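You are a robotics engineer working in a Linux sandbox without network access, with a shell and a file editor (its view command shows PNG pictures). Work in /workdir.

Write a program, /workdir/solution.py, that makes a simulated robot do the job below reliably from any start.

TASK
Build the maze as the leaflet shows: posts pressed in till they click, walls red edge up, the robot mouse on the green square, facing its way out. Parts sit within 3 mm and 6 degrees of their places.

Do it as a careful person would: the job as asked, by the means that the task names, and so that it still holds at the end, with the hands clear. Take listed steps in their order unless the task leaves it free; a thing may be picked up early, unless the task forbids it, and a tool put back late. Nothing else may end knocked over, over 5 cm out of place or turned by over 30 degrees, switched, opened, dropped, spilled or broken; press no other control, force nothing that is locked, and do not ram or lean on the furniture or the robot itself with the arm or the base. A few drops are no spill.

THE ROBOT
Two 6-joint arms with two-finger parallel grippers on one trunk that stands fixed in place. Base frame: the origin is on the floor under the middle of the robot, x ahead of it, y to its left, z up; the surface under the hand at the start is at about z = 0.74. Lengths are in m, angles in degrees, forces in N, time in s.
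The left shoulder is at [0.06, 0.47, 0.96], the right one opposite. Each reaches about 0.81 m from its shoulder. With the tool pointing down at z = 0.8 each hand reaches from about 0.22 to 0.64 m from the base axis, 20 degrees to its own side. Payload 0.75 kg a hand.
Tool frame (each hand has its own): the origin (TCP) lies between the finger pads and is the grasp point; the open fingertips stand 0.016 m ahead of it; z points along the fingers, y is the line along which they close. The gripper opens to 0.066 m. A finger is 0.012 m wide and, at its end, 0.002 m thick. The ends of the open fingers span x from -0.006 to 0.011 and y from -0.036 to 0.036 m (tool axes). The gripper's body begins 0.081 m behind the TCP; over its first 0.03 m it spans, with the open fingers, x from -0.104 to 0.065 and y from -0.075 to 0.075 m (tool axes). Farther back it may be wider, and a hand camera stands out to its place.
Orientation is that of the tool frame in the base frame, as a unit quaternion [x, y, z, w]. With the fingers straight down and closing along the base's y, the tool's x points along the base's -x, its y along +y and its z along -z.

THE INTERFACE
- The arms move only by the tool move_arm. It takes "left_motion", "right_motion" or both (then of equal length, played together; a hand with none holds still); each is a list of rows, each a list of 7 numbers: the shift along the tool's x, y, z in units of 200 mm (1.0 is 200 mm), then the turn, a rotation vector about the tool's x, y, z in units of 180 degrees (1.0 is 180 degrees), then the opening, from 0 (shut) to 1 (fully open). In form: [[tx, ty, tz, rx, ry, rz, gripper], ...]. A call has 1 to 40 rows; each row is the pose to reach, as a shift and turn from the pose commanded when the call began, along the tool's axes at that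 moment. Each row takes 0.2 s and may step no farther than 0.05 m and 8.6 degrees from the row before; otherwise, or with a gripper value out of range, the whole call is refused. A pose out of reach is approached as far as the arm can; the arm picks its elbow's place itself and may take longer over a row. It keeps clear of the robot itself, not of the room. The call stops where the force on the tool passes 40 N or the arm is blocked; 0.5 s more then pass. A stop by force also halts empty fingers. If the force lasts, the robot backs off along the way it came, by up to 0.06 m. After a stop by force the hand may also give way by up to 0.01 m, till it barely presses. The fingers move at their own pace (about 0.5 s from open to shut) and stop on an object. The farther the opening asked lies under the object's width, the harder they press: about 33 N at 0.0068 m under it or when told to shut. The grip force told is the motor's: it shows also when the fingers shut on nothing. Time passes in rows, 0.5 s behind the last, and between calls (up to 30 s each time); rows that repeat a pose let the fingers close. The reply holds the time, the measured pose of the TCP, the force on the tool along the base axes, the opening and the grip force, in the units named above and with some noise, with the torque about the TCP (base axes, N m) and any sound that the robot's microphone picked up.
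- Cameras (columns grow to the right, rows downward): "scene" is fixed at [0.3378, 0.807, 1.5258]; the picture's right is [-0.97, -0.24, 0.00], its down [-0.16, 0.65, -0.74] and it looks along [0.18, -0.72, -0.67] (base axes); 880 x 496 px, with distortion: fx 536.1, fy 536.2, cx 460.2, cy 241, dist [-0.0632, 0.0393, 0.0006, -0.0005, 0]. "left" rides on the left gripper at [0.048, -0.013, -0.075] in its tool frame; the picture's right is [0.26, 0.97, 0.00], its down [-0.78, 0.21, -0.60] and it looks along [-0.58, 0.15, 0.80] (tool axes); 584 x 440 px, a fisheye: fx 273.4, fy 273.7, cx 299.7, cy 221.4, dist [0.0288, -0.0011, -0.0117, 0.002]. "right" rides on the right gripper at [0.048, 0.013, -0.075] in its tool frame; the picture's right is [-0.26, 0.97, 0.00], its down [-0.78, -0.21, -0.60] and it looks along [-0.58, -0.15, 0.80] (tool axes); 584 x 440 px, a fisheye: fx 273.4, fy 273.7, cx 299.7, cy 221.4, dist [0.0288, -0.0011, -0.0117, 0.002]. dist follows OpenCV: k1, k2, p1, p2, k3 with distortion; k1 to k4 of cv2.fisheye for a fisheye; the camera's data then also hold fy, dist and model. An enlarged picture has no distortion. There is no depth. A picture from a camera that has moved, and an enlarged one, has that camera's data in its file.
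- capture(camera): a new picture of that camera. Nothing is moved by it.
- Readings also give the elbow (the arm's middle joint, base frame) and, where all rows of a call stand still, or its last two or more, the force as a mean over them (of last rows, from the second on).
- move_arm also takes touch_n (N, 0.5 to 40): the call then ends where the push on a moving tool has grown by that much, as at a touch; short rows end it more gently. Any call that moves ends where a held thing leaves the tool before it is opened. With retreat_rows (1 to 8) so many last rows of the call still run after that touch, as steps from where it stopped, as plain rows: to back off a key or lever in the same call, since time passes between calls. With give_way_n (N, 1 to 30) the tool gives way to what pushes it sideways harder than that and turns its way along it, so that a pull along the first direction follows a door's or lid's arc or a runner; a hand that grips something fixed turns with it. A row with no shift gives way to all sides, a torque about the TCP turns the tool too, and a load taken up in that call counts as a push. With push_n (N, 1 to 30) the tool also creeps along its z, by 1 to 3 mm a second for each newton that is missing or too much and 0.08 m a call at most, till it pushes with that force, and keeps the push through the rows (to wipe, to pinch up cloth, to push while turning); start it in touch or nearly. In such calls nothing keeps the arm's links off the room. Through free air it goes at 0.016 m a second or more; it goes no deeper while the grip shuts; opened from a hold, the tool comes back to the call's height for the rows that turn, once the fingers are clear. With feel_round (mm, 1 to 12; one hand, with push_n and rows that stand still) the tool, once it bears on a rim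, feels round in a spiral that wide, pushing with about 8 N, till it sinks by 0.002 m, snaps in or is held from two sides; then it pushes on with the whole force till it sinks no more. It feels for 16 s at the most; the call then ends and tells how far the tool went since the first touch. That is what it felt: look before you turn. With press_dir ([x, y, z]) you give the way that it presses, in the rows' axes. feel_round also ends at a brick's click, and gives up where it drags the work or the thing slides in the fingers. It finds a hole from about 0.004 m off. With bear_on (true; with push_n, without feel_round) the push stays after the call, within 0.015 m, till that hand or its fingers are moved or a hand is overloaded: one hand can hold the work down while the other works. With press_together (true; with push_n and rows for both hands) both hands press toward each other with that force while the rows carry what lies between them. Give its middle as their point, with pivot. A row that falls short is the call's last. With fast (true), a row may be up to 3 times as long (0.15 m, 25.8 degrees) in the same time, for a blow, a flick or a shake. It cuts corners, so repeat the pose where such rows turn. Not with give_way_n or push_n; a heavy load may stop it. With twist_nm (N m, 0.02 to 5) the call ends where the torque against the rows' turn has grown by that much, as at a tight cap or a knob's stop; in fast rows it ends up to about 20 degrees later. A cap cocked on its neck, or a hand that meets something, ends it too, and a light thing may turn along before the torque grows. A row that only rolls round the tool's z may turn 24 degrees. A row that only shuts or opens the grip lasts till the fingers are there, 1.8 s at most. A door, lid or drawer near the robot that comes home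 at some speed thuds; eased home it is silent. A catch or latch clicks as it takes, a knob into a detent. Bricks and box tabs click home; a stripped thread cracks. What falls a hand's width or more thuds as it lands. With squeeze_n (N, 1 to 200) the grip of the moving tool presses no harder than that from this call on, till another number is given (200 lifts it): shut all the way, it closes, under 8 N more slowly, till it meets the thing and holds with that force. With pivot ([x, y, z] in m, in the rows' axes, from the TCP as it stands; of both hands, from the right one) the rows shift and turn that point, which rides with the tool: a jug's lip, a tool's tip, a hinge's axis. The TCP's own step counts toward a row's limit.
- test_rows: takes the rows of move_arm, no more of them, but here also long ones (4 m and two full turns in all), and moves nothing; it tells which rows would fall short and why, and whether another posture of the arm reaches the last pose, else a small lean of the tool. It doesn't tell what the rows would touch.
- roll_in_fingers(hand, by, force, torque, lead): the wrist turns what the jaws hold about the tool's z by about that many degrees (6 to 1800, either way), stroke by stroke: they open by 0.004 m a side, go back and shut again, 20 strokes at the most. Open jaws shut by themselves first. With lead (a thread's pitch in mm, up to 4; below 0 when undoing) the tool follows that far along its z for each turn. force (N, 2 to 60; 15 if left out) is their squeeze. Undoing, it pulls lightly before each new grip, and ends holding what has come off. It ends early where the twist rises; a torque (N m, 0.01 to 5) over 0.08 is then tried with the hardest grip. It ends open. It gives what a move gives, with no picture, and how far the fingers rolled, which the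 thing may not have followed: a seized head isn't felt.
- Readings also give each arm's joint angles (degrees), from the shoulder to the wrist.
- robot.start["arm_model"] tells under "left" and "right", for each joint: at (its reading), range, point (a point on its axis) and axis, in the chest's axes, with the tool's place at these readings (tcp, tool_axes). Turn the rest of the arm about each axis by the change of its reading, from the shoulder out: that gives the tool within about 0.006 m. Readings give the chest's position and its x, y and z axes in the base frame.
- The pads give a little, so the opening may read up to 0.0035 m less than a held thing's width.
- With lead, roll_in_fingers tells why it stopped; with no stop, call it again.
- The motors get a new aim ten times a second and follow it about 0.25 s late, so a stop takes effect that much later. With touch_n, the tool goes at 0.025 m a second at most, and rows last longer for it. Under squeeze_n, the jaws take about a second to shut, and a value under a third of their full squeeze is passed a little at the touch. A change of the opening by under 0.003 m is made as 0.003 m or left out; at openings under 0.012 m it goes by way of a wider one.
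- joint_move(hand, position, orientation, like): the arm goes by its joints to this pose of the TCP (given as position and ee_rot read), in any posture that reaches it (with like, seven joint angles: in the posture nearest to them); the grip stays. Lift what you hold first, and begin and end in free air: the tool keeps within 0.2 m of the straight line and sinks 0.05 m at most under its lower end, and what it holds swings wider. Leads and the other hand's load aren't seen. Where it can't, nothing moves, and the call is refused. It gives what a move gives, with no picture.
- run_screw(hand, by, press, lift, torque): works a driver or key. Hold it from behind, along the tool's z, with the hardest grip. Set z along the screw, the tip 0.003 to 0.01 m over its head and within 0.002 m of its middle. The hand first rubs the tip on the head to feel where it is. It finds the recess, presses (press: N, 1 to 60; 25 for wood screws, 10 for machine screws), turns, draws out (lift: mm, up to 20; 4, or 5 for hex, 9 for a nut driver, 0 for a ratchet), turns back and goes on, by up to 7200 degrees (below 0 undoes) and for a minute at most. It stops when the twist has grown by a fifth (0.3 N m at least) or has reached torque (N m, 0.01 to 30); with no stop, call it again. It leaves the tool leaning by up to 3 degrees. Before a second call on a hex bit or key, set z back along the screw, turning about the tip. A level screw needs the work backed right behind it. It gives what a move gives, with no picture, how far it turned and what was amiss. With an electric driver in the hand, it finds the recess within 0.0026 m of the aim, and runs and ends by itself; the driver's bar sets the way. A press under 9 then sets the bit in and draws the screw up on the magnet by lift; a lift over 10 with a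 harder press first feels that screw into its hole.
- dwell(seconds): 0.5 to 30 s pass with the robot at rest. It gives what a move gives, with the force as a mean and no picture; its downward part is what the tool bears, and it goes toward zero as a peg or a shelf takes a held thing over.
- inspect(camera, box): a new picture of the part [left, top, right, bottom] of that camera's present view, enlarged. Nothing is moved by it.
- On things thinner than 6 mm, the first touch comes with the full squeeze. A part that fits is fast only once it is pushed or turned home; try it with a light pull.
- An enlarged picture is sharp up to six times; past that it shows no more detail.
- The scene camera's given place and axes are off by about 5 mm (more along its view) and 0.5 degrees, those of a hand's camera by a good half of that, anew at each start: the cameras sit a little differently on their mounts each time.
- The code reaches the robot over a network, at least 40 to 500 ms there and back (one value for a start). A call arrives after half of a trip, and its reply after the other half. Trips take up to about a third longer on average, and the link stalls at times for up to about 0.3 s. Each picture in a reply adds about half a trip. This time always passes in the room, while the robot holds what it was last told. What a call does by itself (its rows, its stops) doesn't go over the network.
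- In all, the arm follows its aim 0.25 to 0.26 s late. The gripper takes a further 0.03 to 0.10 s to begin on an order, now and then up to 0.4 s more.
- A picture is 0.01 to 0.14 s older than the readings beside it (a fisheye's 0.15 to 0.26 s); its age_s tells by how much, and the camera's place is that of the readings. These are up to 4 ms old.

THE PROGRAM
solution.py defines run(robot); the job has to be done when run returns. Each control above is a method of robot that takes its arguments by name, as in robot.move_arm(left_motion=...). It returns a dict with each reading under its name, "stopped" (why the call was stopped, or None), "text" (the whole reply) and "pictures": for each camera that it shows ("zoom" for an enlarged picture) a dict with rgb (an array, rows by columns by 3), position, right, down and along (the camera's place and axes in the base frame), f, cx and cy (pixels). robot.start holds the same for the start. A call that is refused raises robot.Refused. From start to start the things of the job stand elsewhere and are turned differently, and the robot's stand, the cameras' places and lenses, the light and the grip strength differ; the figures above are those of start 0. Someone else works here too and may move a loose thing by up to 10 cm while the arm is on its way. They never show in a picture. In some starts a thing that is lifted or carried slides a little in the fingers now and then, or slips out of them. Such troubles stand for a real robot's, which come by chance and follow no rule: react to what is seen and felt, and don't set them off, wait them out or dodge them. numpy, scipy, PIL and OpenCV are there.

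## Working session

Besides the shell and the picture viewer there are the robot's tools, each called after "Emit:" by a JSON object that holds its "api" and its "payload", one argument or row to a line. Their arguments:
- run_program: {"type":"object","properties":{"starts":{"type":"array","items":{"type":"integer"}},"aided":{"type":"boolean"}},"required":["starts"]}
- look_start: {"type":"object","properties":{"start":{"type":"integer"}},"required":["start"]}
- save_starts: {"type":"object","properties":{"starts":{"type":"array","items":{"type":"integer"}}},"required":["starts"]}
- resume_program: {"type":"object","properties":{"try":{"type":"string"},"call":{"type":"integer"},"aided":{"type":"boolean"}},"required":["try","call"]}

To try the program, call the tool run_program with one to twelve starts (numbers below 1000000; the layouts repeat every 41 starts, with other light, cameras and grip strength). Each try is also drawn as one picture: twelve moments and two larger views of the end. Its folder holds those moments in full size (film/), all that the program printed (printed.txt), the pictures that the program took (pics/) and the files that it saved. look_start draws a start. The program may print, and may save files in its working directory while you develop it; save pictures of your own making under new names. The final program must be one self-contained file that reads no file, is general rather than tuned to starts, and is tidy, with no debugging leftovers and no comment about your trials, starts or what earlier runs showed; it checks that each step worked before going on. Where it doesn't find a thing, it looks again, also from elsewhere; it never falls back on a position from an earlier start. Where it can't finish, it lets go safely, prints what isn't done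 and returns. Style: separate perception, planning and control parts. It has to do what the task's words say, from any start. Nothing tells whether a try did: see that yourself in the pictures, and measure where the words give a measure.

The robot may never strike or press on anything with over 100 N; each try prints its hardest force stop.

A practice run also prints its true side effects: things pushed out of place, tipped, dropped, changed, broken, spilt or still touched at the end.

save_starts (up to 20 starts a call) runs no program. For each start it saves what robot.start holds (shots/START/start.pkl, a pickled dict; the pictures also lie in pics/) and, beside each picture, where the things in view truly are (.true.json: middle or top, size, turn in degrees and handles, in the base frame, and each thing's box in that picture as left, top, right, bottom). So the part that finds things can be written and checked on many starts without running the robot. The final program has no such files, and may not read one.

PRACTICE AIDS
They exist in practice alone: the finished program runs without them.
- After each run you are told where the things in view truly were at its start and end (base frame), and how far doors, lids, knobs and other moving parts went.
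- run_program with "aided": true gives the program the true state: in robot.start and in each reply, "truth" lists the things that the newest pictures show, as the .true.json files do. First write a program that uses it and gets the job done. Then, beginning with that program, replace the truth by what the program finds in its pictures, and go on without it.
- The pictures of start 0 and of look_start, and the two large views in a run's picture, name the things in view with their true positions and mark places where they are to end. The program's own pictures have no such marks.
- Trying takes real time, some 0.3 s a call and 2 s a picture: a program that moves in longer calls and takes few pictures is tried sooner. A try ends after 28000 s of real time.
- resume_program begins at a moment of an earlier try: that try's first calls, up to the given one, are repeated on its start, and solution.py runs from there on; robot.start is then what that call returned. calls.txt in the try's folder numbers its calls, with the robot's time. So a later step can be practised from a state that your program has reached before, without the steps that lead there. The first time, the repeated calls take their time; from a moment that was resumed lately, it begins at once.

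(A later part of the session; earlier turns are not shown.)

```bash
cd /workdir && cat src/30_arm.py src/40_plan.py
```

```text
# ----------------------------------------------------------------------------
# Arm model: kinematics, calibrated against the board
# ----------------------------------------------------------------------------

JOINTS = [0, 1, 3, 4, 5, 6]


class Chain:
    """Kinematics of one arm in the base frame, by its motors' readings."""

    def __init__(self, model, chest):
        self.rest = np.radians(model["at"])[JOINTS]
        self.points = apply(chest, np.array(model["point"])[JOINTS])
        self.axes = unit(np.array(model["axis"])[JOINTS] @ chest[:3, :3].T)
        self.tool = chest @ pose(model["tcp"], orthonormal(model["tool_axes"]))
        self.low, self.high = np.radians(model["range"])[JOINTS].T

    def forward(self, q):
        """The tool's pose and its Jacobian."""
        T, axes, points = np.eye(4), [], []
        for axis, point, angle in zip(self.axes, self.points, q - self.rest):
            axes.append(T[:3, :3] @ axis)
            points.append(apply(T, point))
            R = rot(axis * angle)
            T = T @ pose(point - R @ point, R)
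        T = T @ self.tool
        return T, np.vstack([np.cross(axes, T[:3, 3] - points).T, np.transpose(axes)])

    def inverse(self, poses):
        """Joint angles for an array of tool poses, elbow up; NaN where out of reach."""
        shoulder, elbow, wrist = self.points[[1, 2, 4]]
        upper, fore = np.linalg.norm(elbow - shoulder), np.linalg.norm(wrist - elbow)
        reach = poses[:, :3, 3] - np.linalg.norm(self.tool[:3, 3] - wrist) * poses[:, :3, 2] - shoulder
        length = np.linalg.norm(reach, axis=1)
        slope = np.arccos(reach[:, 2] / length)
        with np.errstate(invalid="ignore"):
            lift = slope - np.arccos((length ** 2 + upper ** 2 - fore ** 2) / (2 * length * upper))
            pitch = slope + np.arccos((length ** 2 + fore ** 2 - upper ** 2) / (2 * length * fore))
        swing = np.arctan2(reach[:, 1], reach[:, 0])
        lift -= self.rest[2] - np.arccos(unit(elbow - shoulder) @ unit(wrist - elbow))
        R = Rotation.from_euler("ZY", np.nan_to_num(np.c_[swing, pitch])).as_matrix().transpose(0, 2, 1) @ poses[:, :3, :3]
        hand = np.sign(self.axes[0, 2])
        return np.c_[hand * swing, lift, pitch - lift, hand * np.arctan2(R[:, 1, 2], R[:, 0, 2]),
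                     np.arccos(np.clip(R[:, 2, 2], -1, 1)), hand * np.arctan2(R[:, 2, 1], -R[:, 2, 0])]

    def angles(self, T, near, precision):
        """Joint angles from a pose reading and the coarser joint readings."""
        q, weight = near.copy(), 1 / np.r_[[0.12 * MM] * 3, [precision] * 3]
        for _ in range(2):
            F, J = self.forward(q)
            A = np.vstack([J * weight[:, None], np.eye(6) / (0.1 * DEG)])
            q += np.linalg.lstsq(A, np.r_[gap6(T, F) * weight, (near - q) / (0.1 * DEG)], rcond=None)[0]
        return q


class Calibration:
    """Where the tool and its camera truly are in the board frame.

    The unknowns are the joints' offsets, the camera's seat on the hand and
    the base's place in the board frame.
    """

    DOUBT = np.r_[np.array([1, 1, 1, 4, 4, 4]) * DEG, [4 * MM] * 3, [0.4 * DEG] * 3,
                  [50 * MM] * 3, 0.3 * DEG, 0.3 * DEG, 10 * DEG]
    PLAY = np.array([0.08, 0.04, 0.06, 0.1, 0.1, 0.1]) * DEG

    def __init__(self, chain, mount):
        self.chain, self.told_mount = chain, mount
        self.sightings = []
        self.restart(np.eye(4))

    def restart(self, base):
        self.first_base, self.values = base, np.zeros(18)
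        self.sightings.clear()
        self._unpack()

    def _unpack(self):
        self.offsets = self.values[:6]
        self.mount = self.told_mount @ exp6(self.values[6:12])
        self.base = exp6(self.values[12:]) @ self.first_base
        self.local = np.zeros(6)

    def forward(self, q):
        T, J = self.chain.forward(q + self.offsets + self.local)
        return self.base @ T, np.kron(np.eye(2), self.base[:3, :3]) @ J

    def tool(self, q):
        return self.forward(q)[0]

    def inverse(self, poses):
        q = self.chain.inverse(inv(self.base) @ poses) - self.offsets - self.local
        return wrap(q)

    def camera(self, q):
        return self.tool(q) @ self.mount

    def _camera_equations(self, q, fit):
        tool, J = self.forward(q)
        camera = tool @ self.mount
        lever = np.eye(6)
        lever[:3, 3:] = np.cross(np.eye(3), camera[:3, 3] - tool[:3, 3]).T
        about_origin = np.eye(6)
        about_origin[:3, 3:] = np.cross(np.eye(3), camera[:3, 3]).T
        joints = lever @ J
        noise = 4 * np.linalg.inv(fit.information + 1e-3 * np.eye(6)) + (joints * self.PLAY ** 2) @ joints.T
        slopes = np.hstack([joints, np.kron(np.eye(2), camera[:3, :3]), about_origin])
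        return gap6(fit.pose, camera), slopes, np.linalg.inv(noise)

    def add(self, q, fit):
        """Take in a sighting of the board and solve for the unknowns anew."""
        self.sightings.append((q, fit))
        for _ in range(4 if len(self.sightings) < 10 else 1):
            self._unpack()
            A, b = np.diag(1 / self.DOUBT ** 2), -self.values / self.DOUBT ** 2
            for sighting in self.sightings:
                gap, slopes, weight = self._camera_equations(*sighting)
                weight = weight / (1 + gap @ weight @ gap / 60) if len(self.sightings) > 4 else weight
                A, b = A + slopes.T @ weight @ slopes, b + slopes.T @ weight @ gap
            self.values = self.values + np.linalg.solve(A, b)
        self._unpack()
        gap, slopes, weight = self._camera_equations(q, fit)
        self.local = self.PLAY ** 2 * (slopes[:, :6].T @ weight @ gap)

    def solve(self, goal, q, low, high, lever=0.05):
        """Joint angles within bounds that come nearest to the goal, and the gap left."""
        weight = np.r_[1, 1, 1, [lever] * 3]
        q = np.clip(q, low, high)
        for _ in range(40):
            T, J = self.forward(q)
            gap = gap6(goal, T)
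            J, free = J * weight[:, None], np.ones(6, bool)
            for _ in range(2):
                A = J * free
                step = np.linalg.solve(A.T @ A + 2e-6 * np.eye(6), A.T @ (gap * weight))
                free &= ~(((q <= low) & (step < 0)) | ((q >= high) & (step > 0)))
            if np.abs(step).max() < 1e-5:
                break
            q = np.clip(q + step * min(1, 0.4 / np.abs(step).max()), low, high)
        return q, gap


# ----------------------------------------------------------------------------
# Planning
# ----------------------------------------------------------------------------

RELAY_COST, HANDOVER_COST = 5.0, 9.0
GAP = 7 * MM
HOVER = 40 * MM


class Shape:
    """The room that a hand takes up, in its tool frame."""

    def __init__(self, side):
        tip, root = box((-2.5, 9), (0, 2.5), (16, 17)), box((-33, 36), (6.5, 28), (-58, -57))
        finger = np.where(np.arange(8)[:, None] % 2, tip.corners, root.corners)
        blocks = [(finger * [1, s, 1], s, (7, 2, 15)) for s in (1, -1)]
        blocks += [(solid.corners, 0, counts) for solid, counts in (
            (box((-22, 22), (-75, 75), (-104, -72)), (3, 9, 2)),
            (box((22, 65), (-13 * side - 13, -13 * side + 13), (-94, -69)), (5, 3, 3)),
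            (box((-104, -22), (-25, 25), (-150, -90)), (5, 3, 4)),
            (box((-35, 35), (-40, 40), (-230, -104)), (3, 3, 5)))]
        skins = [skin(corners, counts) for corners, _, counts in blocks]
        self.blocks = [(Solid(corners), s) for corners, s, _ in blocks]
        self.points = np.vstack(skins)
        self.sides = np.concatenate([np.full(len(points), block[1]) for points, block in zip(skins, blocks)])
        self.margins = np.clip(0.05 * (PINCH[2] - self.points[:, 2]), 0, 6 * MM)

    def solids(self, tool, opening):
        return [solid.at(tool @ pose(side * opening / 2 * EY)) for solid, side in self.blocks]

    def clearance(self, tools, openings, solids, limit=16 * MM):
        """For each pose of the tool, how far the hand keeps from the solids."""
        spread = np.multiply.outer(np.broadcast_to(openings, len(tools)) / 2, self.sides)
        points = self.points @ tools[:, :3, :3].transpose(0, 2, 1) + tools[:, None, :3, 3]
        points += spread[..., None] * tools[:, None, :3, 1]
        gaps = distances(points.reshape(-1, 3), solids, limit).reshape(len(tools), len(self.points))
        return (gaps - self.margins).min(1)


class Place:
    """Where a part may be put.

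    The part meets its seat when it is still entry above T.  Each stop is a
    pose in which it may be let go, with the cost of doing so.
    """

    def __init__(self, T, entry=0.0, stops=None):
        self.pose, self.entry = T, entry
        self.stops = stops or [(T, 0.0)]


def hole(point):
    return Place(pose(point), PEG, [(pose(point + 1.5 * MM * EZ), 0.0), (pose(point + 4 * MM * EZ), 1.5)])


def slots(T):
    """A wall slides home by itself, so it may be let go early, even a little tilted."""
    stops = [(raised(T, height * MM), height / 30) for height in (0, 10, 20, 28)]
    mouth = pose(37 * MM * EZ)
    stops += [(T @ mouth @ pose((0, 0, 0), rot(tilt * DEG * EX)) @ pose(-6 * MM * EZ), 1.5 + (tilt / 6) ** 2)
              for size in (4, 7, 10, 12) for tilt in (size, -size)]
    return Place(T, HEIGHT, stops)


class Options:
    """The cheapest way found so far to use each of a number of grasps."""

    def __init__(self, count):
        self.costs = np.full(count, np.inf)
        self.tools, self.parts = np.zeros((count, 4, 4)), np.zeros((count, 4, 4))
        self.openings = np.zeros(count)

    def consider(self, hand, solids, T, tools, openings, costs):
        """Weigh these poses of the tool, for a part at T."""
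        index = np.flatnonzero(costs < self.costs)
        costs = costs[index] + effort(hand, tools[index], pose(HOVER * EZ) @ tools[index])
        index, costs = index[costs < self.costs[index]], costs[costs < self.costs[index]]
        costs = costs + crowding(hand.shape.clearance(tools[index], openings[index], solids))
        index, costs = index[costs < self.costs[index]], costs[costs < self.costs[index]]
        self.costs[index], self.parts[index] = costs, T
        self.tools[index], self.openings[index] = tools[index], openings[index]


def strain(hand, q):
    """How bad a posture is: near the end of a joint's range, or with a straight wrist."""
    lift, elbow, roll, bend, spin = np.degrees(q[..., 1:]).T
    fine = ((q > hand.low) & (q < hand.high)).all(-1) & (lift < 68.3) & (bend > 18) & (elbow < 150)
    cost = ((np.maximum(lift - 50, 0) / 10) ** 2 + (np.maximum(40 - bend, 0) / 12) ** 2
            + (np.maximum(bend - 105, 0) / 10) ** 2 + (roll / 140) ** 4 + (spin / 150) ** 4)
    return np.where(fine, cost, np.inf)


def effort(hand, tools, approaches):
    """The strain of going from each approach to its pose of the tool."""
    if not len(tools):
        return np.zeros(0)
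    q, before = hand.model.inverse(tools), hand.model.inverse(approaches)
    smooth = (np.abs(q - before) < 35 * DEG).all(1)
    return np.where(smooth, np.maximum(strain(hand, q), strain(hand, before)), np.inf)


def crowding(gaps):
    return np.where(gaps > 1.5 * MM, (np.maximum(6 * MM - gaps, 0) / (2.5 * MM)) ** 2, np.inf)


def sight(tools):
    """A hand's camera sees a thing and its seat best when the hand leans forward a little."""
    lean = np.degrees(np.arctan2(-tools[:, 2, 0], -tools[:, 2, 2]))
    return (np.maximum(15 - lean, 0) / 25) ** 2 + (np.maximum(lean - 35, 0) / 25) ** 2


def ways_to_take(hand, kind, T, solids, free):
    """How the hand can pick up a part at T.

    A part that stands free turns into the grip, so the hand may come askew.
    """
    options = Options(len(kind.grasps))
    solids = solids + placed(T, kind.solids)
    skews = [(0, 0)] + [(axis, sign * size) for size in (10, 20, 30, 38) for sign in (1, -1) for axis in (0, 1)] * free
    for (axis, angle), twin in itertools.product(skews, kind.twins):
        tools = T @ twin @ kind.grasps
        pinches = tools[:, :3, 3] + tools[:, :3, :3] @ PINCH
        about = unit(np.cross(tools[:, :3, 1], EZ)) if axis else np.tile(EZ, (len(tools), 1))
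        tools[:, :3, :3] = Rotation.from_rotvec(about * angle * DEG).as_matrix() @ tools[:, :3, :3]
        tools[:, :3, 3] = pinches - tools[:, :3, :3] @ PINCH
        openings = kind.widths + 2 * GAP + 36 * MM * abs(np.sin(angle * DEG))
        costs = np.where(tools[:, 2, 2] < -0.3, kind.risks + 0.5 * sight(tools) + (angle / 11) ** 2, np.inf)
        options.consider(hand, solids, T @ twin, tools, openings, costs)
    return options


def ways_to_put(hand, kind, place, solids, grasps, widths):
    """How the hand can put the part down, for each of the grasps."""
    options = Options(len(grasps))
    for (stop, cost), twin in itertools.product(place.stops, kind.twins):
        tools = stop @ twin @ grasps
        costs = np.where(tools[:, 2, 2] < -0.3, cost + sight(tools), np.inf)
        options.consider(hand, solids, stop @ twin, tools, widths + 10 * MM, costs)
    return options


class Route:
    """The ways to get a part of some kind to its goal.

    No hand reaches both sides of the table, and few grasps suit both ends of
    a way, so the part may be set down at a relay or handed over in the air.
    """

    def __init__(self, hands, kind, goal, relays, meetings, solids):
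        self.hands, self.kind, self.solids, self.meetings = hands, kind, solids, meetings
        self.places = [goal] + relays
        puts = {hand: np.array([ways_to_put(hand, kind, place, solids, kind.grasps, kind.widths).costs
                                for place in self.places]) for hand in hands}
        takes = {hand: np.array([ways_to_take(hand, kind, place.pose, solids, False).costs for place in relays])
                 for hand in hands if relays}
        self.onward = np.r_[0, [np.inf] * len(relays)]
        for _ in range(3):
            self.values = {hand: (puts[hand] + self.onward[:, None]).min(0) for hand in hands}
            if relays:
                self.onward[1:] = RELAY_COST + np.min([takes[hand] + self.values[hand] for hand in hands], axis=(0, 2))

    def pick(self, choices):
        """The best of the choices, each a hand and its options, and the grasp's number."""
        ranks = [(options.costs + self.values[hand], n) for n, (hand, options) in enumerate(choices)]
        costs, n = min(ranks, key=lambda rank: rank[0].min())
        if np.isfinite(costs.min()):
            return n, costs.argmin()
        trials = sorted((cost, n, k) for n, (_, options) in enumerate(choices)
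                        for k, cost in enumerate(options.costs) if np.isfinite(cost))
        for depth, count in ((1, 60), (2, 12)):
            ranks = [(cost + self.handover(choices[n][0], self.kind.grasps[k], self.kind.widths[k], depth)[0], n, k)
                     for cost, n, k in trials[::max(1, len(trials) // count)]]
            if ranks and np.isfinite(min(ranks)[0]):
                return min(ranks)[1:]
        raise Trouble(f"no hand can take the {self.kind.name} to its place")

    def put(self, hand, grasp, width):
        """The best place for a part that is held: cost, place, the part's pose and the opening."""
        ways = [ways_to_put(hand, self.kind, place, self.solids, grasp[None], np.array([width])) for place in self.places]
        costs = np.array([way.costs[0] for way in ways]) + self.onward
        n = costs.argmin()
        return costs[n], self.places[n], ways[n].parts[0], ways[n].openings[0]

    def handover(self, giver, grasp, width, depth):
        """The best handover: cost, the part's pose, the taker's grasp and its width."""
        kind, taker = self.kind, giver.other
        grasps = (kind.twins[:, None] @ kind.grasps).reshape(-1, 4, 4)
        widths = np.tile(kind.widths, len(kind.twins))
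        costs = np.tile(kind.risks + (self.values[taker] if depth == 1 else 0), len(kind.twins))
        facing = grasps[:, :3, 2] @ grasp[:3, 2]
        index = np.flatnonzero(np.isfinite(costs) & (facing < 0.45))
        held = giver.shape.solids(grasp, width + 2 * GAP)
        costs = costs[index] + crowding(taker.shape.clearance(grasps[index], widths[index] + 2 * GAP, held) - 2 * MM)
        costs += crowding(taker.shape.clearance(grasps[index], widths[index] + 2 * GAP, kind.solids) + 2 * MM)
        back = pose(-HOVER * EZ)
        poses = self.meetings @ pose(-kind.middle)
        giving = effort(giver, poses @ grasp, poses @ grasp @ back)
        poses, giving = poses[np.isfinite(giving)], giving[np.isfinite(giving)]
        best = (np.inf, None, None, None)
        order = costs.argsort()[:np.isfinite(costs).sum()]
        for n in order[:12] if depth == 1 else order[::max(1, len(order) // 25)]:
            new, cost = grasps[index[n]], costs[n] + HANDOVER_COST
            if cost >= best[0]:
                break
            if depth > 1:
                cost += self.handover(taker, new, widths[index[n]], depth - 1)[0]
            totals = cost + giving + effort(taker, poses @ new, poses @ new @ back)
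            near = totals.argsort()[:min(30, (totals < best[0]).sum())]
            for hand, tools in ((giver, poses[near] @ grasp), (taker, poses[near] @ new)):
                totals[near] += crowding(hand.shape.clearance(tools, FULL_OPENING, self.solids, 40 * MM) - 25 * MM)
            if len(near) and totals[near].min() < best[0]:
                best = (totals[near].min(), poses[near[totals[near].argmin()]], new, widths[index[n]])
        return best


def meeting_poses(points):
    turns = Rotation.random(700, random_state=1).as_matrix()
    return np.array([pose(point, turn) for point in points for turn in turns])


def way_to_press(hands, point, solids):
    """The hand, and its pose with the shut fingertips on the point."""
    tools = np.array([tool_pose((0, 0, 0), heading * DEG, lean * DEG)
                      for heading in range(-90, 91, 15) for lean in range(10, 61, 5)])
    tools[:, :3, 3] = point - tools[:, :3, :3] @ FINGERTIP
    costs = np.array([effort(hand, tools, pose(HOVER * EZ) @ tools) + sight(tools)
                      + crowding(hand.shape.clearance(pose(5 * MM * EZ) @ tools, 0.0, solids)) for hand in hands])
    n, k = np.unravel_index(costs.argmin(), costs.shape)
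    if not np.isfinite(costs[n, k]):
        raise Trouble("no hand can press there")
    return hands[n], tools[k]


def way_to_see(hand, point, distance, solids, heading=None):
    """A posture in which the hand's camera looks down on the point, past the fingers."""
    headings = np.arange(-180, 180, 15) * DEG
    tools = np.array([tool_pose((0, 0, 0), angle, lean * DEG) for angle in headings for lean in range(-10, 51, 10)])
    rays = tools[:, :3, :3] @ rot(-12 * DEG * EY)[:, 2]
    tools[:, :3, 3] = point - distance * rays - tools[:, :3, :3] @ hand.model.mount[:3, 3]
    q = hand.model.inverse(tools)
    costs = strain(hand, q) + 8 * (1 + rays[:, 2]) + 0.3 * np.abs(q - hand.q).sum(1)
    if heading is not None:
        costs += 6 * (1 - unit(rays[:, :2]) @ [np.cos(heading), np.sin(heading)]) + 10 * np.maximum(-0.9 - rays[:, 2], 0)
    costs = np.nan_to_num(costs, nan=np.inf, posinf=np.inf) + crowding(hand.shape.clearance(tools, FULL_OPENING, solids, 30 * MM) - 15 * MM)
    return q[costs.argmin()] if np.isfinite(costs.min()) else None


def way_there(hand, goal, solids, load):
    """Joint positions that lead to the goal with the hand and its load clear of everything."""
    def lifted(q, height):
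        above = hand.model.inverse(raised(hand.model.tool(q), height)[None])[0]
        return np.r_[above[:3], q[3:]] if np.isfinite(above).all() else q - [0, height / 0.6, 0, 0, 0, 0]

    best = (-np.inf, None)
    for via, height in itertools.product(([], [hand.home]), np.array([0, 30, 60, 100, 160]) * MM):
        corners = [hand.q, lifted(hand.q, height)] + via + [lifted(goal, height), goal]
        pace = np.array([1.5, 1.5, 2, 4, 4, 6]) * DEG
        path = np.vstack([np.linspace(a, b, 2 + int(np.abs((b - a) / pace).max())) for a, b in zip(corners, corners[1:])])
        tools = np.array([hand.model.tool(q) for q in path])
        gaps = hand.shape.clearance(tools, hand.opening, solids, 30 * MM)
        if load is not None:
            points = load @ tools[:, :3, :3].transpose(0, 2, 1) + tools[:, None, :3, 3]
            gaps = np.minimum(gaps, distances(points.reshape(-1, 3), solids, 30 * MM).reshape(len(path), -1).min(1))
        covered = np.r_[0, np.cumsum(np.linalg.norm(np.diff(tools[:, :3, 3], axis=0), axis=1))]
        needed = np.minimum(gaps[0] + 0.2 * covered, gaps[-1] + 0.2 * (covered[-1] - covered)) - 2 * MM
        spare = (gaps - np.minimum(needed, 20 * MM)).min()
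        if spare > best[0]:
            best = (spare, corners[1:] if height or via else [goal])
        if spare >= 0:
            break
    if best[0] < -8 * MM:
        raise Trouble(f"the {hand.name} hand has no free way")
    return best[1]
```

```bash
cd /workdir && cat src/50_control.py
```

```text
# ----------------------------------------------------------------------------
# Control
# ----------------------------------------------------------------------------

FULL_OPENING = 66 * MM
ONWARD = np.array([0, 1, -1.5, 0, 0.5, 0]) * DEG
SLANT = 0.15
CUBE = np.array(list(itertools.product(np.linspace(-1, 1, 17), repeat=3)))


class Friction:
    """A joint moves only once its aim leads it by its sag plus or minus its drag.

    Both grow with the weight's lever.  Each turn of the tool leaves the motors'
    aims a little off; that offset is learnt anew from the moves that follow.
    """

    SAG = np.array([0, 2.4, 1.85, 2.5, 1.2, 0]) * DEG
    DRAG = np.array([0.26, 0, 0.42, 0.2, 0.18, 0.2]) * DEG
    LOAD_DRAG = np.array([0, 1.35, 0, 0, 0, 0]) * DEG
    STIFFNESS = np.array([1.4, 4.4, 4.0, 0.4, 1.5, 0.3]) / DEG

    def __init__(self, chain):
        self.chain, self.offset = chain, np.zeros(6)

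    def band(self, q, fine=True):
        """Sag and drag in a posture."""
        levers = self.chain.forward(q)[1][2]
        return self.SAG * levers + fine * self.offset, self.DRAG + self.LOAD_DRAG * np.abs(levers)

    def follow(self, q, aims, fine=True):
        sag, drag = self.band(q, fine)
        return np.clip(q, aims - sag - drag, aims - sag + drag)

    def learn(self, before, aims, after, turned):
        q = before
        for aim in aims:
            q = self.follow(q, aim, not turned)
        if turned:
            self.offset = (q - after) * [0, 1, 1, 1, 1, 1]
            return
        sag, drag = self.band(after)
        lead, step = aims[-1] - after - sag, after - before
        edge = np.where(np.abs(step) > 0.4 * drag, np.sign(step) * drag, np.clip(lead, -drag, drag))
        self.offset[1:] += 0.6 * (lead - edge)[1:]


class Hand:
    """One arm with its gripper and camera, steered joint by joint."""

    def __init__(self, robot, name):
        start = robot.start
        self.robot, self.name = robot, name
        self.side = 1 if name == "left" else -1
        chest = pose(start["chest position"], orthonormal(start["chest axes"]))
        self.chain = Chain(start["arm_model"][name], chest)
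        self.low = self.chain.low + np.array([5, 5, 20, 8, 113, 8]) * DEG
        self.high = self.chain.high - np.array([5, 1, 10, 8, 6, 8]) * DEG
        self.read(start)
        picture = start["pictures"][name]
        self.lens, self.picture_size = Lens(picture), np.array(picture["rgb"].shape[1::-1])
        self.model = Calibration(self.chain, inv(self.told) @ View(picture).told)
        self.friction, self.shape = Friction(self.chain), Shape(self.side)
        self.home = np.array([10, -5, 105, 0, 70, 0]) * DEG
        self.other, self.clicked = None, False
        self.opening = FULL_OPENING
        self.aim = self.q.copy()

    def read(self, reply):
        def value(key):
            return reply[f"{self.name}_{key}"]

        self.reply = reply
        self.told = pose(value("position"), Rotation.from_quat(value("ee_rot")).as_matrix())
        self.q = self.chain.angles(self.told, np.radians(value("joint angles"))[JOINTS], 0.06 * DEG)
        self.width = value("grip_width")
        self.force = np.array(reply.get(f"{self.name}_mean force", value("force")))

    @property
    def tool(self):
        return self.model.tool(self.q)

    def solve(self, goal, near=None):
        return self.model.solve(goal, self.q if near is None else near, self.low, self.high)

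    def jump(self, T):
        """Go to a pose in the base frame; this also fixes what the arm is told."""
        self.read(self.robot.joint_move(hand=self.name, position=T[:3, 3].tolist(),
                                        orientation=Rotation.from_matrix(T[:3, :3]).as_quat().tolist()))
        self.aim = self.q.copy()
        for _ in range(4):
            F, J = self.chain.forward(self.aim)
            self.aim += np.linalg.solve(J, gap6(T, F))

    def play(self, aims, pace=0.04, rest=0, free=True, **options):
        """Lead the joints through the aims, in rows of at most pace metres."""
        steps, q = [], self.aim
        for aim in aims:
            aim = np.clip(aim, self.low - 6 * DEG, self.high + 0.9 * DEG)
            count = 1
            while True:
                path = np.linspace(q, aim, count + 1)
                poses = [self.chain.forward(p)[0] for p in path]
                gaps = np.array([gap6(a, b) for a, b in zip(poses, poses[1:])])
                excess = max(np.linalg.norm(gaps[:, :3], axis=1).max() / pace,
                             np.linalg.norm(gaps[:, 3:], axis=1).max() / min(8.3 * DEG, pace / 0.2))
                if excess <= 1:
                    break
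                count = max(count + 1, int(count * excess))
            steps += list(path[1:])
            q = aim
        steps += steps[-1:] * rest
        for first in range(0, len(steps), 40):
            batch, before = steps[first:first + 40], self.q
            command = self.chain.forward(self.aim)[0]
            rows = [np.r_[log6(inv(command) @ self.chain.forward(aim)[0]) / np.repeat([0.2, np.pi], 3),
                          self.opening / FULL_OPENING].tolist() for aim in batch]
            reply = self.robot.move_arm(**{f"{self.name}_motion": rows}, **options)
            self.read(reply)
            self.aim = batch[-1]
            keep('move', (self.name, before, self.q, np.array(batch), np.array(self.friction.band(self.q)), self.force, free, self.friction.offset.copy(), rows[-1], self.width))  # dbg
            self.clicked |= "snap" in str(reply.get("heard"))
            if reply["stopped"] or "out of reach" in reply["text"]:
                self.jump(self.told)
                raise Trouble(f"the {self.name} arm was held up: {reply['stopped'] or 'out of reach'}")
            if free:
                self.friction.learn(before, batch, self.q, np.abs(np.array(rows)[:, 3:6]).max() > 3e-4)

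    def travel(self, path, pace=0.04, rest=0):
        """Go through joint positions without looking at the result."""
        aims, q = [], self.q
        for goal in path:
            sag, drag = self.friction.band(goal, False)
            aims.append(goal + sag + drag * np.tanh((goal - q) / (0.3 * DEG)))
            q = goal
        self.play(aims, pace, rest)

    def shifted(self, step):
        """The aims after the first three joints' step, with the tool's turn kept."""
        command, aim = self.chain.forward(self.aim)[0], self.aim + np.r_[step, 0, 0, 0]
        for _ in range(3):
            F, J = self.chain.forward(aim)
            aim[3:] += np.linalg.solve(J[3:, 3:], gap6(command, F)[3:])
        return aim

    def bearings(self, point):
        """Axes at a point: away from the shoulder, sideways and up."""
        out = unit((point - apply(self.model.base, self.chain.points[1])) * [1, 1, 0])
        return np.array([out, np.cross(EZ, out), EZ])

    def steer(self, point, goal, onward=False, **options):
        """Shift the command, without turning it, so that a point on the tool comes to the goal.

        Onward, shoulder and elbow keep to the way that takes the hand out and
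        down: they have no slack to take up, so the point goes straight.
        """
        T, J = self.model.forward(self.q)
        here = apply(T, point)
        effect = J[:3] + np.cross(J[3:].T, here - T[:3, 3]).T
        K = self.chain.forward(self.aim)[1]
        linked = np.vstack([np.eye(3), -np.linalg.solve(K[3:, 3:], K[3:, :3])])
        sag, drag = self.friction.band(self.q)
        weights = self.bearings(here).T * [0.6, 1, 0.5]
        best, span = np.zeros(3), 2.5 * DEG + 6 * np.linalg.norm(goal - here)
        for _ in range(4):
            trials = best + span * CUBE
            aims = self.aim + trials @ linked.T
            ends = self.friction.follow(self.q, aims)
            misses = (here + (ends - self.q) @ effect.T - goal) @ weights
            slack = 0.5 * onward * (drag - np.sign(ONWARD) * (aims - ends - sag))[:, 1:3]
            best = trials[(np.hstack([misses, slack, 0.03 * trials]) ** 2).sum(1).argmin()]
            span /= 4
        self.play([self.shifted(best)], rest=int(np.abs(best).max() > 1.5 * DEG), **options)

    def grip(self, opening, **options):
        self.opening = opening
        self.play([self.aim], rest=1, free=False, **options)

    def miss(self, point, goal):
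        """Where a point on the tool is, seen from the goal: outward, sideways and up."""
        return self.bearings(goal) @ (apply(self.tool, point) - goal)

    def settle(self, point, goal, tolerance, tries=6):
        """Steer until a point on the tool is near enough to the goal."""
        for _ in range(tries):
            trace('   miss', self.miss(point, goal) / MM)  # dbg
            if np.linalg.norm(self.miss(point, goal)) < tolerance:
                return
            self.steer(point, goal)

    def descend(self, point, goal, tolerance):
        """Bring a point on the tool down to the goal, slanting onward all the way."""
        axes = self.bearings(goal)
        out, _, height = self.miss(point, goal)
        trace('   from', self.miss(point, goal) / MM)  # dbg
        if out > 0.5 * MM:
            height = max(height, 12 * MM)
            self.steer(point, goal + [-3 * MM - SLANT * height, 0, height + 3 * MM] @ axes)
            trace('   back', self.miss(point, goal) / MM)  # dbg
        while height > 0:
            height = max(0.5 * height - 1.5 * MM, 0)
            self.steer(point, goal + [-SLANT * height, 0, height] @ axes, True)
            trace('   down', height / MM, self.miss(point, goal) / MM)  # dbg
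        for _ in range(3):
            out, side, height = self.miss(point, goal)
            if abs(side) < tolerance and out > -1.5 * MM and height < 1.5 * MM:
                break
            self.steer(point, goal + [max(out, 0), 0, min(height, 0)] @ axes, True)
            trace('   fix', self.miss(point, goal) / MM)  # dbg

    def feel_in(self, point, mouth):
        """Drag a point outward over the mouth of a hole, bearing lightly, till it drops in."""
        axes = self.bearings(mouth)
        target, before = np.array([-2 * MM, 0]), self.miss(point, mouth)[2]
        for _ in range(12):
            self.steer(point, mouth + np.r_[target, min(before, 0) - 2.5 * MM] @ axes, True, free=False)
            miss = self.miss(point, mouth)
            trace('   feel', target / MM, miss / MM, axes @ self.force)  # dbg
            if miss[2] < -2.8 * MM:
                return True
            sinking = miss[2] < min(before, 0) - 0.5 * MM
            target = miss[:2] if sinking else np.array([max(target[0], miss[0] - 0.5 * MM) + 1 * MM, 0])
            before = miss[2]
            if target[0] > 3.5 * MM:
                break
        return False

    def sink(self, point, level, stride):
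        """Lower a guided point straight down to a level.  Returns how far above it that ends."""
        stalls, here = 0, apply(self.tool, point)
        while here[2] > level + 0.7 * MM and stalls < 3:
            before = here[2]
            self.steer(point, np.r_[here[:2], max(here[2] - stride, level) - stalls * 3 * MM], True, free=False)
            here = apply(self.tool, point)
            stalls += here[2] > before - 0.7 * MM
            trace('   sink', (here - [0, 0, level]) / MM, self.force)  # dbg
            if here[2] < level + 2 * MM and stalls:
                break
        return here[2] - level

    def draw(self, point, heights):
        """Lift a guided point straight up, in steps."""
        start = apply(self.tool, point)
        for height in heights:
            self.steer(point, start + height * EZ, free=False)
            trace('   draw', self.miss(point, start) / MM, self.force)  # dbg

    def glide(self, goal, pace=0.02, rest=0):
        """Move the tool to the goal along a straight line."""
        start, q, path = self.tool, self.q, []
        gap = gap6(goal, start)
        count = 1 + int(max(np.linalg.norm(gap[:3]) / 0.02, np.linalg.norm(gap[3:]) / 0.1))
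        for share in np.arange(1, count + 1) / count:
            q = self.solve(nudged(start, share * gap), q)[0]
            path.append(q)
        self.travel(path, pace, rest)

    def turn(self, point, twist):
        """Turn the tool about a point on it."""
        command, J = self.chain.forward(self.aim)
        twist = self.model.base[:3, :3].T @ twist
        step = np.linalg.solve(J, np.r_[np.cross(command[:3, :3] @ point, twist), twist])
        self.play([self.aim + step])

    def push(self, point, force, q):
        """Lead the joints beyond q by as much as makes the point press with the force."""
        T, J = self.model.forward(q)
        effect = J[:3] + np.cross(J[3:].T, T[:3, :3] @ point).T
        lead, (sag, drag) = effect.T @ force / Friction.STIFFNESS, self.friction.band(q)
        self.play([q + sag + lead + drag * np.tanh(3 * lead / drag)], 0.01, 1, False)

    def picture(self, point=None, half=150):
        """A picture from this hand's camera, enlarged around the point if one is given."""
        if point is None:
            view = View(self.robot.capture(camera=self.name)["pictures"][self.name])
        else:
            centre = self.lens.project(apply(inv(self.model.camera(self.q)), point)[None])[0]
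            centre = np.clip(centre, half, self.picture_size - half)
            window = [int(v) for v in np.r_[centre - half, centre + half]]
            view = View(self.robot.inspect(camera=self.name, box=window)["pictures"]["zoom"])
        self.q = self.chain.angles(view.told @ inv(self.model.told_mount), self.q, 0.03 * DEG)
        view.pose = self.model.camera(self.q)
        view.blinds = self.shape.solids(self.tool, self.width)[:2]
        return view
```

```bash
cd /workdir && cat src/60_job.py; cat dev/hooks.py dev/build.py dev/e10.py
```

```text
# ----------------------------------------------------------------------------
# The job
# ----------------------------------------------------------------------------

CALIBRATION_POSES = [((-.12, .12, .16), -40, 10), ((-.1, .1, .13), -5, 20), ((-.08, .1, .13), -80, 25),
                     ((-.08, .05, .12), -85, 50), ((-.04, .04, .12), -40, 50), ((-.04, .1, .12), 0, 45),
                     ((-.12, .1, .11), -20, -10), ((-.06, .14, .12), -110, 10), ((-.1, .05, .11), -45, 25)]
LOOKOUTS = [(0, 0.3), (0.15, 0.32), (0.15, -0.29), (0, -0.29), (-0.16, -0.27), (-0.16, 0.3), (-0.22, 0), (0, 0)]


class Builder:
    """Carries out the leaflet's steps and checks each of them."""

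    def __init__(self, robot):
        self.robot, self.scene = robot, Scene()
        self.hands = left, right = [Hand(robot, name) for name in ("left", "right")]
        left.other, right.other = right, left

    # Getting ready

    def prepare(self):
        first = {hand: (hand.q, View(self.robot.start["pictures"][hand.name])) for hand in self.hands}
        for hand in self.hands:
            hand.jump(hand.chain.forward(hand.home)[0])
        for hand in self.hands:
            self.calibrate(hand, *first[hand])
            self.park(hand)
        self.scene.fixtures.append(box((-400, 215), (-700, 700), (0, 855)).at(self.hands[0].model.base))
        self.meetings = meeting_poses([(-0.16, 0, 0.1)])

    def calibrate(self, hand, q, view):
        """Find the board, then learn the arm's errors by looking at it from many sides."""
        fits = []
        for board in guess_board(view, 0.74):
            for view.pose in scattered(inv(board) @ view.told, [6 * MM] * 3 + [1 * DEG] * 3, 4):
                fits.append(register([view], RIM_SOLIDS, 0.03, 0.1, (16, 16, 10, 6, 3)))
        fit = max(fits, key=lambda fit: fit.agree)
        trace('first', fit.agree, fit.seen)  # dbg
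        base = upright((0, 0, 0), yaw_of(fit.pose @ inv(view.told)))
        base[:3, 3] = fit.pose[:3, 3] - (base @ view.told)[:3, 3]
        hand.model.restart(base)
        hand.model.add(q, fit)
        for position, heading, lean in CALIBRATION_POSES:
            tool = tool_pose(np.array(position) * [1, hand.side, 1], hand.side * heading * DEG, lean * DEG)
            self.go(hand, hand.solve(tool)[0], rest=3)
            whole = hand.picture()
            fit = register([whole], RIM_SOLIDS, 0.02, 0.1, (16, 10, 6, 3))
            middle = hand.picture(apply(hand.tool, PINCH))
            whole.pose = middle.pose = fit.pose
            fit = register([whole, middle], RIM_SOLIDS, 0.02, 0.1, (4, 3))
            trace('cal', fit.agree, fit.seen, gap6(fit.pose, hand.model.camera(hand.q))[:3] / MM)  # dbg
            if fit.share > 0.5:
                hand.model.add(hand.q, fit)
        m = hand.model; trace('calib', m.offsets / DEG, m.values[6:9] / MM, m.values[9:12] / DEG, log6(inv(m.base))[:3] / MM, log6(inv(m.base))[3:] / DEG)  # dbg

    def survey(self):
        """Look over the table until every part is accounted for."""
        for heading in (None, 1, -1):
            for x, y in LOOKOUTS:
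                if not self.scene.missing():
                    return
                hand, point = self.hands[y < 0], np.array([x, y, 0.0])
                q = way_to_see(hand, point, 0.26, self.obstacles(hand), heading)
                if q is not None:
                    self.park(hand.other)
                    self.go(hand, q, rest=3)
                    trace('survey', x, y)  # dbg
                    self.scene.discover(hand.picture(point), point)

    # Moving about

    def load(self, hand):
        return next((part for part in self.scene.parts if part.hand is hand), None)

    def obstacles(self, hand, without=None):
        other = hand.other
        near = other.shape.solids(other.tool, other.opening) if other.model.sightings else []
        return self.scene.solids(without or self.load(hand)) + near

    def way(self, hand, q):
        part = self.load(hand)
        return way_there(hand, q, self.obstacles(hand), apply(part.held, part.kind.points) if part else None)

    def go(self, hand, q, rest=0):
        hand.travel(self.way(hand, q), rest=rest)

    def reach(self, hand, tool, rest=0):
        """Go to a pose, ending with an onward move."""
        q = hand.model.inverse(tool[None])[0]
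        if not np.isfinite(q).all():
            raise Trouble(f"the {hand.name} hand does not reach so far")
        q = np.clip(q, hand.low, hand.high)
        hand.travel(self.way(hand, q - ONWARD) + [q], rest=rest)

    def hover(self, hand, tool, height, rest=3):
        """Go to where the way down to a pose begins."""
        inward = -(3 * MM + SLANT * height) * hand.bearings(tool[:3, 3])[0]
        self.reach(hand, pose(inward) @ raised(tool, height), rest)

    def park(self, hand):
        if np.abs(hand.q - hand.home).max() > 10 * DEG:
            self.go(hand, hand.home)

    # Looking closely

    def locate(self, hand, part):
        """Fit the part's pose anew from where the hand is."""
        kind = part.kind
        view = hand.picture(apply(part.pose, kind.middle), 140 if kind is WALL else 90)
        if part.hand:
            view.blinds += part.hand.shape.solids(part.hand.tool, part.hand.width)
        spread = np.repeat([3 * MM, 3 * DEG], 3) if part.hand else RESTING
        fit = fit_part(kind, view, scattered(part.pose, 0.4 * spread, 8), spread, self.scene.solids(part), 4 * MM)
        keep('locate', (vdump(view), kind.name, part.pose, fit.pose))  # dbg
        trace('locate', kind.name, fit.agree, fit.seen, fit.pose[:3, 3] / MM, 'moved', gap6(fit.pose, part.pose) / [MM, MM, MM, DEG, DEG, DEG], true_gap(self.robot, kind, fit.pose))  # dbg
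        return fit

    def examine(self, hand, part):
        """See how the part sits in the fingers, and where the hand is over the board."""
        view = hand.picture((apply(hand.tool, PINCH) + apply(hand.tool @ part.held, np.zeros(3))) / 2)
        fingers = hand.shape.solids(np.eye(4), hand.width)[:2]
        fit = held_part(part.kind, view, hand.model.mount, fingers, part.held)
        keep('held', (vdump(view), part.kind.name, hand.tool @ part.held, hand.tool @ fit.pose))  # dbg
        slip = gap6(fit.pose, part.held) / [MM, MM, MM, DEG, DEG, DEG]  # dbg
        if convincing(fit):
            part.held = fit.pose
        board = register([view], self.scene.solids(), 1.5 * MM, 0.4 * DEG, (8, 5, 3))
        shift = gap6(board.pose, view.pose)[:3] / MM  # dbg
        if board.agree > 40 and board.share > 0.5:
            hand.model.add(hand.q, board)
        part.pose = hand.tool @ part.held
        trace('examine', fit.agree, fit.seen, 'slip', slip, 'board', board.agree, board.seen, shift, 'at', part.pose[:3, 3] / MM, true_gap(self.robot, part.kind, part.pose))  # dbg
        return convincing(fit)

    # Handling

    def take(self, hand, part, tool, opening, grasp, width):
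        """Pick up a part that stands or lies somewhere."""
        self.park(hand.other)
        hand.opening = opening
        planned = inv(part.pose) @ tool
        top = apply(part.pose, part.kind.points)[:, 2].max()
        height = top + 20 * MM + abs(tool[2, 1]) * opening / 2 - apply(tool, PINCH)[2]
        self.hover(hand, tool, height)
        fit = self.locate(hand, part)
        if not convincing(fit):
            part.pose = None
            raise Trouble(f"the {part.kind.name} is no longer there")
        part.pose = fit.pose
        tool = part.pose @ planned
        if np.linalg.norm(gap6(tool, hand.tool)[3:]) > 2.5 * DEG:
            self.hover(hand, tool, height, rest=1)
        hand.descend(PINCH, apply(tool, PINCH), 1 * MM)
        self.clasp(hand, part, grasp, width)
        hand.draw(PINCH, [5 * MM, 13 * MM] if part.kind.pegged else [10 * MM])
        hand.glide(raised(hand.tool, 35 * MM), rest=2)
        self.examine(hand, part)

    def clasp(self, hand, part, grasp, width):
        tool = hand.tool  # dbg
        hand.grip(0.0)
        trace('clasp', hand.width / MM, width / MM, hand.force, gap6(hand.tool, tool)[:3] / MM)  # dbg
        if hand.width < 0.5 * width:
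            raise Trouble(f"the {hand.name} hand missed the {part.kind.name}")
        part.hand, part.held, part.width = hand, inv(grasp), width

    def put(self, hand, part, place, stop, opening):
        """Lower the part into its place and let go.  Returns False if it has to be planned anew."""
        foot = np.array([0, 0, -PEG if part.kind.pegged else 0.0])
        end, axis = apply(stop, foot), stop[:3, 2]
        depth = place.pose[2, 3] + place.entry - stop[2, 3]
        mouth = end + depth * axis
        out, side, _ = hand.bearings(mouth)
        self.park(hand.other)
        before = part.held
        for aside in np.array([0, 0, 1, -1, 0, 2, -2]) * MM:
            self.hover(hand, pose(depth * axis - 3 * MM * out) @ stop @ inv(part.held), 15 * MM)
            self.examine(hand, part)
            slip = gap6(part.held, before)
            if np.linalg.norm(slip[:3]) > 4 * MM or np.linalg.norm(slip[3:]) > 5 * DEG:
                return False
            trace(' twist', gap6(stop, part.pose)[3:] / DEG)  # dbg
            if np.linalg.norm(gap6(stop, part.pose)[3:]) > 2 * DEG:
                continue
            point = apply(part.held, foot)
            if not place.entry:
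                hand.descend(point, mouth + 1 * MM * EZ, 0.6 * MM)
                hand.sink(point, end[2] - 1.5 * MM, 3 * MM)
                break
            hand.descend(point, mouth - 3 * MM * out + aside * side + 1 * MM * EZ, 0.7 * MM)
            if hand.feel_in(point, mouth + aside * side) and hand.sink(point, end[2], 8 * MM) < 4 * MM:
                break
            hand.draw(point, np.arange(5 * MM, mouth[2] + 9 * MM - apply(hand.tool, point)[2], 7 * MM))
        else:
            raise Trouble(f"the {part.kind.name} does not go in")
        part.pose = place.pose @ min(part.kind.twins, key=lambda twin: np.linalg.norm(gap6(place.pose @ twin, stop)[3:]))
        self.release(hand, part, opening)
        hand.draw(PINCH, [12 * MM])
        hand.glide(raised(hand.tool, 30 * MM), rest=3)
        return True

    def release(self, hand, part, opening):
        tool = hand.tool
        hand.grip(opening)
        trace('release', gap6(hand.tool, tool)[:3] / MM)  # dbg
        part.hand = None

    def press(self, part):
        """Press a post home with the shut fingertips."""
        top = apply(part.pose, (HEIGHT + 1.5 * MM) * EZ)
        hand, tool = way_to_press(self.hands, top, self.scene.solids(part))
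        self.park(hand.other)
        hand.opening = 0.0
        self.hover(hand, tool, 15 * MM, rest=1)
        hand.descend(FINGERTIP, top + 1.5 * MM * EZ, 1 * MM)
        hand.sink(FINGERTIP, top[2] - 1.5 * MM, 3 * MM)
        q, hand.clicked = hand.q, False
        trace(' touch', (apply(hand.tool, FINGERTIP) - top) / MM, hand.force)  # dbg
        for force in range(6, 37, 5):
            hand.push(FINGERTIP, -force * EZ, q)
            trace(' push', force, (apply(hand.tool, FINGERTIP) - top) / MM, hand.force, hand.clicked)  # dbg
            if hand.clicked or hand.force[2] > 32:
                break
        hand.push(FINGERTIP, -1 * EZ, q)
        hand.glide(raised(hand.tool, 30 * MM))
        return hand.clicked

    def hand_over(self, giver, part, T, grasp, width):
        taker = giver.other
        self.park(taker)
        self.reach(giver, T @ inv(part.held), rest=3)
        self.examine(giver, part)
        taker.opening = width + 2 * GAP
        self.reach(taker, part.pose @ grasp @ pose(-HOVER * EZ), rest=3)
        fit = self.locate(taker, part)
        if not convincing(fit):
            raise Trouble(f"the {taker.name} hand does not see the {part.kind.name}")
        part.pose = fit.pose
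        tool = part.pose @ grasp
        axis = tool[:3, 2]
        for back, across in ((25 * MM, 2 * MM), (12 * MM, 1.5 * MM), (0, 1.2 * MM)):
            taker.settle(PINCH, apply(tool, PINCH) - back * axis, across + 0.1 * back)
        opening = part.width + 2 * GAP
        self.clasp(taker, part, grasp, width)
        giver.grip(opening)
        giver.glide(giver.tool @ pose(-HOVER * EZ))
        self.park(giver)
        self.examine(taker, part)

    # The leaflet's steps

    def relays(self, kind, goal):
        if kind is POST:
            taken = [part.pose[:3, 3] for part in self.scene.parts if part.built] + [goal.pose[:3, 3]]
            return [hole(grid(*point)) for point in POST_HOLES
                    if np.linalg.norm(taken - grid(*point), axis=1).min() > 20 * MM]
        if kind is BEACON:
            return []
        return [Place(upright((-0.21, 0, TABLE), yaw * DEG)) for yaw in range(0, 360 // len(kind.twins), 15)]

    def install(self, kind, goal):
        """Bring a part of the kind to the goal."""
        part = None
        for _ in range(14):
            if self.scene.missing():
                self.survey()
            spares = [part] if part else [p for p in self.scene.parts if p.kind is kind and not p.built]
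            route = Route(self.hands, kind, goal, self.relays(kind, goal), self.meetings, self.scene.solids(part))
            if not part or not part.hand:
                pairs = [(hand, spare) for spare in spares for hand in self.hands]
                choices = [(hand, ways_to_take(hand, kind, spare.pose, self.scene.solids(spare), not kind.pegged))
                           for hand, spare in pairs]
                n, k = route.pick(choices)
                (hand, part), options = pairs[n], choices[n][1]
                part.pose = options.parts[k]
                trace('== TAKE', kind.name, part.pose[:3, 3] / MM, describe(hand, options.tools[k]), apply(kind.grasps[k], PINCH) / MM, 'skew', np.linalg.norm(gap6(options.tools[k], part.pose @ kind.grasps[k])[3:]) / DEG, 'cost', options.costs[k])  # dbg
                self.take(hand, part, options.tools[k], options.openings[k], kind.grasps[k], kind.widths[k])
                checkpoint(self, 'taken')  # dbg
                route.solids = self.scene.solids(part)
            hand, grasp = part.hand, inv(part.held)
            cost, place, stop, opening = route.put(hand, grasp, part.width)
            if not np.isfinite(cost):
                cost, T, new, width = route.handover(hand, grasp, part.width, 1)
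                if T is None:
                    raise Trouble("no way")
                trace('== HANDOVER', cost, describe(hand, T @ grasp), describe(hand.other, T @ new))  # dbg
                self.hand_over(hand, part, T, new, width)
                continue
            trace('== PUT', kind.name, 'goal' if place is goal else 'relay', stop[:3, 3] / MM, describe(hand, stop @ grasp), 'cost', cost)  # dbg
            hand.clicked = False
            if self.put(hand, part, place, stop, opening):
                fit = self.locate(hand, part)
                if place is goal:
                    if kind is POST and not hand.clicked:
                        self.press(part)
                    part.built = True
                    return
        raise Trouble(f"the {kind.name} could not be put in place")

    def build(self):
        steps = ([(POST, hole(grid(*point))) for point in POST_HOLES]
                 + [(WALL, slots(wall_place(*ends))) for ends in WALL_LINES]
                 + [(BEACON, hole(grid(*GOLD_CELL))), (MOUSE, Place(pose(grid(*GREEN_CELL))))])
        for kind, goal in steps[sum(part.built for part in self.scene.parts):]:
            self.install(kind, goal)
            checkpoint(self, 'built')  # dbg
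        for hand in self.hands:
            self.park(hand)


def run(robot):
    builder = Builder(robot)
    builder.prepare()
    checkpoint(builder, 'prepared')  # dbg
    builder.survey()
    checkpoint(builder, 'surveyed')  # dbg
    builder.build()
import pickle, os, time
np.set_printoptions(suppress=True,precision=2,linewidth=200)
_S={'f':None,'n':0,'pic':0,'t':None,'clock':0}
def trace(*a):
    if _S['t'] is None: return
    print(f"[{_S['n']} p{_S['pic']}]",*[f'{x:.2f}' if isinstance(x,float) else x for x in a],file=_S['t'],flush=True)
def keep(name,obj):
    if _S['f']: pickle.dump(('keep',name,obj),_S['f']);_S['f'].flush()
def vdump(v):
    return dict(pic=v.pic,pose=v.pose,blinds=[b.corners for b in v.blinds])
_vi=View.__init__
def _vi2(s,p): _vi(s,p);s.pic=p.get('n')
View.__init__=_vi2
class Log:
    def __init__(s,robot):
        s.r=robot;s.start=robot.start;s.Refused=robot.Refused;_S['f']=open('log.pkl','wb');_S['t']=open('trace.txt','w');s.put('start',{},robot.start)
    def put(s,name,kw,r):
        d=dict(r)
        for k,v in d.get('pictures',{}).items():
            if name!='start': _S['pic']+=1
            v['n']=_S['pic']
        if 'pictures' in d: d['pictures']={k:{a:b for a,b in v.items() if a!='rgb'} for k,v in d['pictures'].items()}
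        pickle.dump((name,kw,d),_S['f']);_S['f'].flush()
        if 'truth' in r: s.truth=r['truth']
        if name!='start':
            ex=[l for l in r.get('text','').split('\n') if not l.startswith(('clock','left_','right_','chest','left joints','right joints')) and 'times; it has' not in l and l.strip()]
            if name in('capture',): ex=[]
            if ex or r.get('stopped'): trace('TEXT',name,r.get('stopped'),ex)
    def __getattr__(s,name):
        def f(**kw):
            r=getattr(s.r,name)(**kw);_S['n']+=1;s.put(name,kw,r);return r
        return f
def loadlog(d):
    out=[]
    with open(d+'/log.pkl','rb') as f:
        while True:
            try: out.append(pickle.load(f))
            except EOFError: return out
def picfiles(d):
    import glob
    return [None]+[f for f in sorted(glob.glob(d+'/pics/*.png'),key=lambda f:int(f.split('/')[-1].split('_')[0])) if not f.split('/')[-1].startswith('000_')]
def loadview(d,n,T=None,blinds=()):
    import json
    f=picfiles(d)[n];p=json.load(open(f[:-4]+'.json'));p['rgb']=cv2.imread(f)[:,:,::-1].copy();p['n']=n;v=View(p)
    if T is not None: v.pose=T
    v.blinds=[Solid(b) for b in blinds]
    return v
def stash(name,hands,extra=None):
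    out={}
    for h in hands:
        d={k:v for k,v in h.__dict__.items() if k not in('robot','reply','chain','model','friction','lens')}
        m=dict(h.model.__dict__);m.pop('chain');m['sightings']=[(q,f.__dict__) for q,f in m['sightings']]
        out[h.name]=(d,h.chain.__dict__,m,h.friction.__dict__,h.lens.__dict__)
    pickle.dump((out,extra),open(f'/workdir/dev/state_{name}.pkl','wb'));print('stash',name,'at call',_S['n'])
def unstash(name,robot):
    out,extra=pickle.load(open(f'/workdir/dev/state_{name}.pkl','rb'));hs=[]
    def mk(c,d): o=c.__new__(c);o.__dict__.update(d);return o
    for n in('left','right'):
        d,c,m,f,l=out[n];h=mk(Hand,d);h.robot=robot;h.chain=mk(Chain,c);h.friction=mk(Friction,f);h.lens=mk(Lens,l)
        h.model=mk(Calibration,m);h.model.chain=h.chain;h.model.sightings=[(q,mk(Fit,f)) for q,f in m['sightings']];hs.append(h)
    return hs[0],hs[1],extra

def describe(h,T):
    q=h.model.inverse(T[None])[0]/DEG;z=T[:3,2]
    return f"{h.name[0]} lean {np.degrees(np.arctan2(-T[2,0],-T[2,2])):.0f} hd {np.degrees(np.arctan2(z[1],z[0])):.0f} roll {np.degrees(np.arcsin(T[2,1])):.0f} J2 {q[1]:.0f} J4 {q[3]:.0f} J5 {q[4]:.0f}"
_NAMES={'post':'maze post','wall':'maze wall','beacon':'goal beacon','mouse':'robot mouse'}
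def true_gap(robot,kind,T):
    c=[t for t in getattr(robot,'__dict__',{}).get('truth',[]) if t['name']==_NAMES[kind.name]]
    if not c: return ''
    m=apply(T,kind.middle)+[0.56,0,0.752];t=min(c,key=lambda t:np.linalg.norm(t['centre']-m))
    return f"TRUE d {np.round((t['centre']-m)/MM,1)} dyaw {wrap(t['yaw']*DEG+(kind.name=='mouse')*90*DEG-yaw_of(T),2*np.pi/len(kind.twins))/DEG:.1f} tilt {t['tilt']}/{tilt_of(T)/DEG:.1f}"
import io,copyreg
class _P(pickle.Pickler):
    def persistent_id(s,o):
        if isinstance(o,Log): return ('robot',)
        if isinstance(o,Kind): return ('kind',o.name)
        if isinstance(o,type) and globals().get(o.__name__) is o and o.__module__==Log.__module__: return ('class',o.__name__)
def checkpoint(b,tag):
    for h in b.hands: h.reply=None
    n=_S['n']+_S.get('base',0)
    with open(f'state_{n}.pkl','wb') as f: _P(f).dump((n,b))
    trace('CHECKPOINT',tag,n)
def restore(robot,path):
    class U(pickle.Unpickler):
        def persistent_load(s,p):
            if p[0]=='robot': return robot
            if p[0]=='kind': return next(k for k in KINDS if k.name==p[1])
            return globals()[p[1]]
    n,b=U(open(path,'rb')).load();_S['base']=n
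    for h in b.hands:
        h.shape=Shape(h.side)
        if not hasattr(h.friction,'offset'): h.friction=Friction(h.chain)
    return b
import sys,glob,re
# build.py final | dev | testfile
src=''.join(open(f).read() for f in sorted(glob.glob('/workdir/src/[0-9]*.py')))
mode=sys.argv[1]
open('/workdir/dev/maze.py','w').write(src+'\n'+open('/workdir/dev/hooks.py').read())
if mode=='final':
    src=''.join(l for l in src.splitlines(True) if not l.rstrip().endswith('# dbg'))
else:
    src+='\n'+open('/workdir/dev/hooks.py').read()
    if mode!='dev': src+='\n'+open(mode).read()
    src+='\n_run=run\ndef run(robot):\n    _run(Log(robot))\n'
open('/workdir/solution.py','w').write(src)
def run(robot):
    b=restore(robot,'/workdir/runs/038_start0/state_331.pkl')
    b.build()
```

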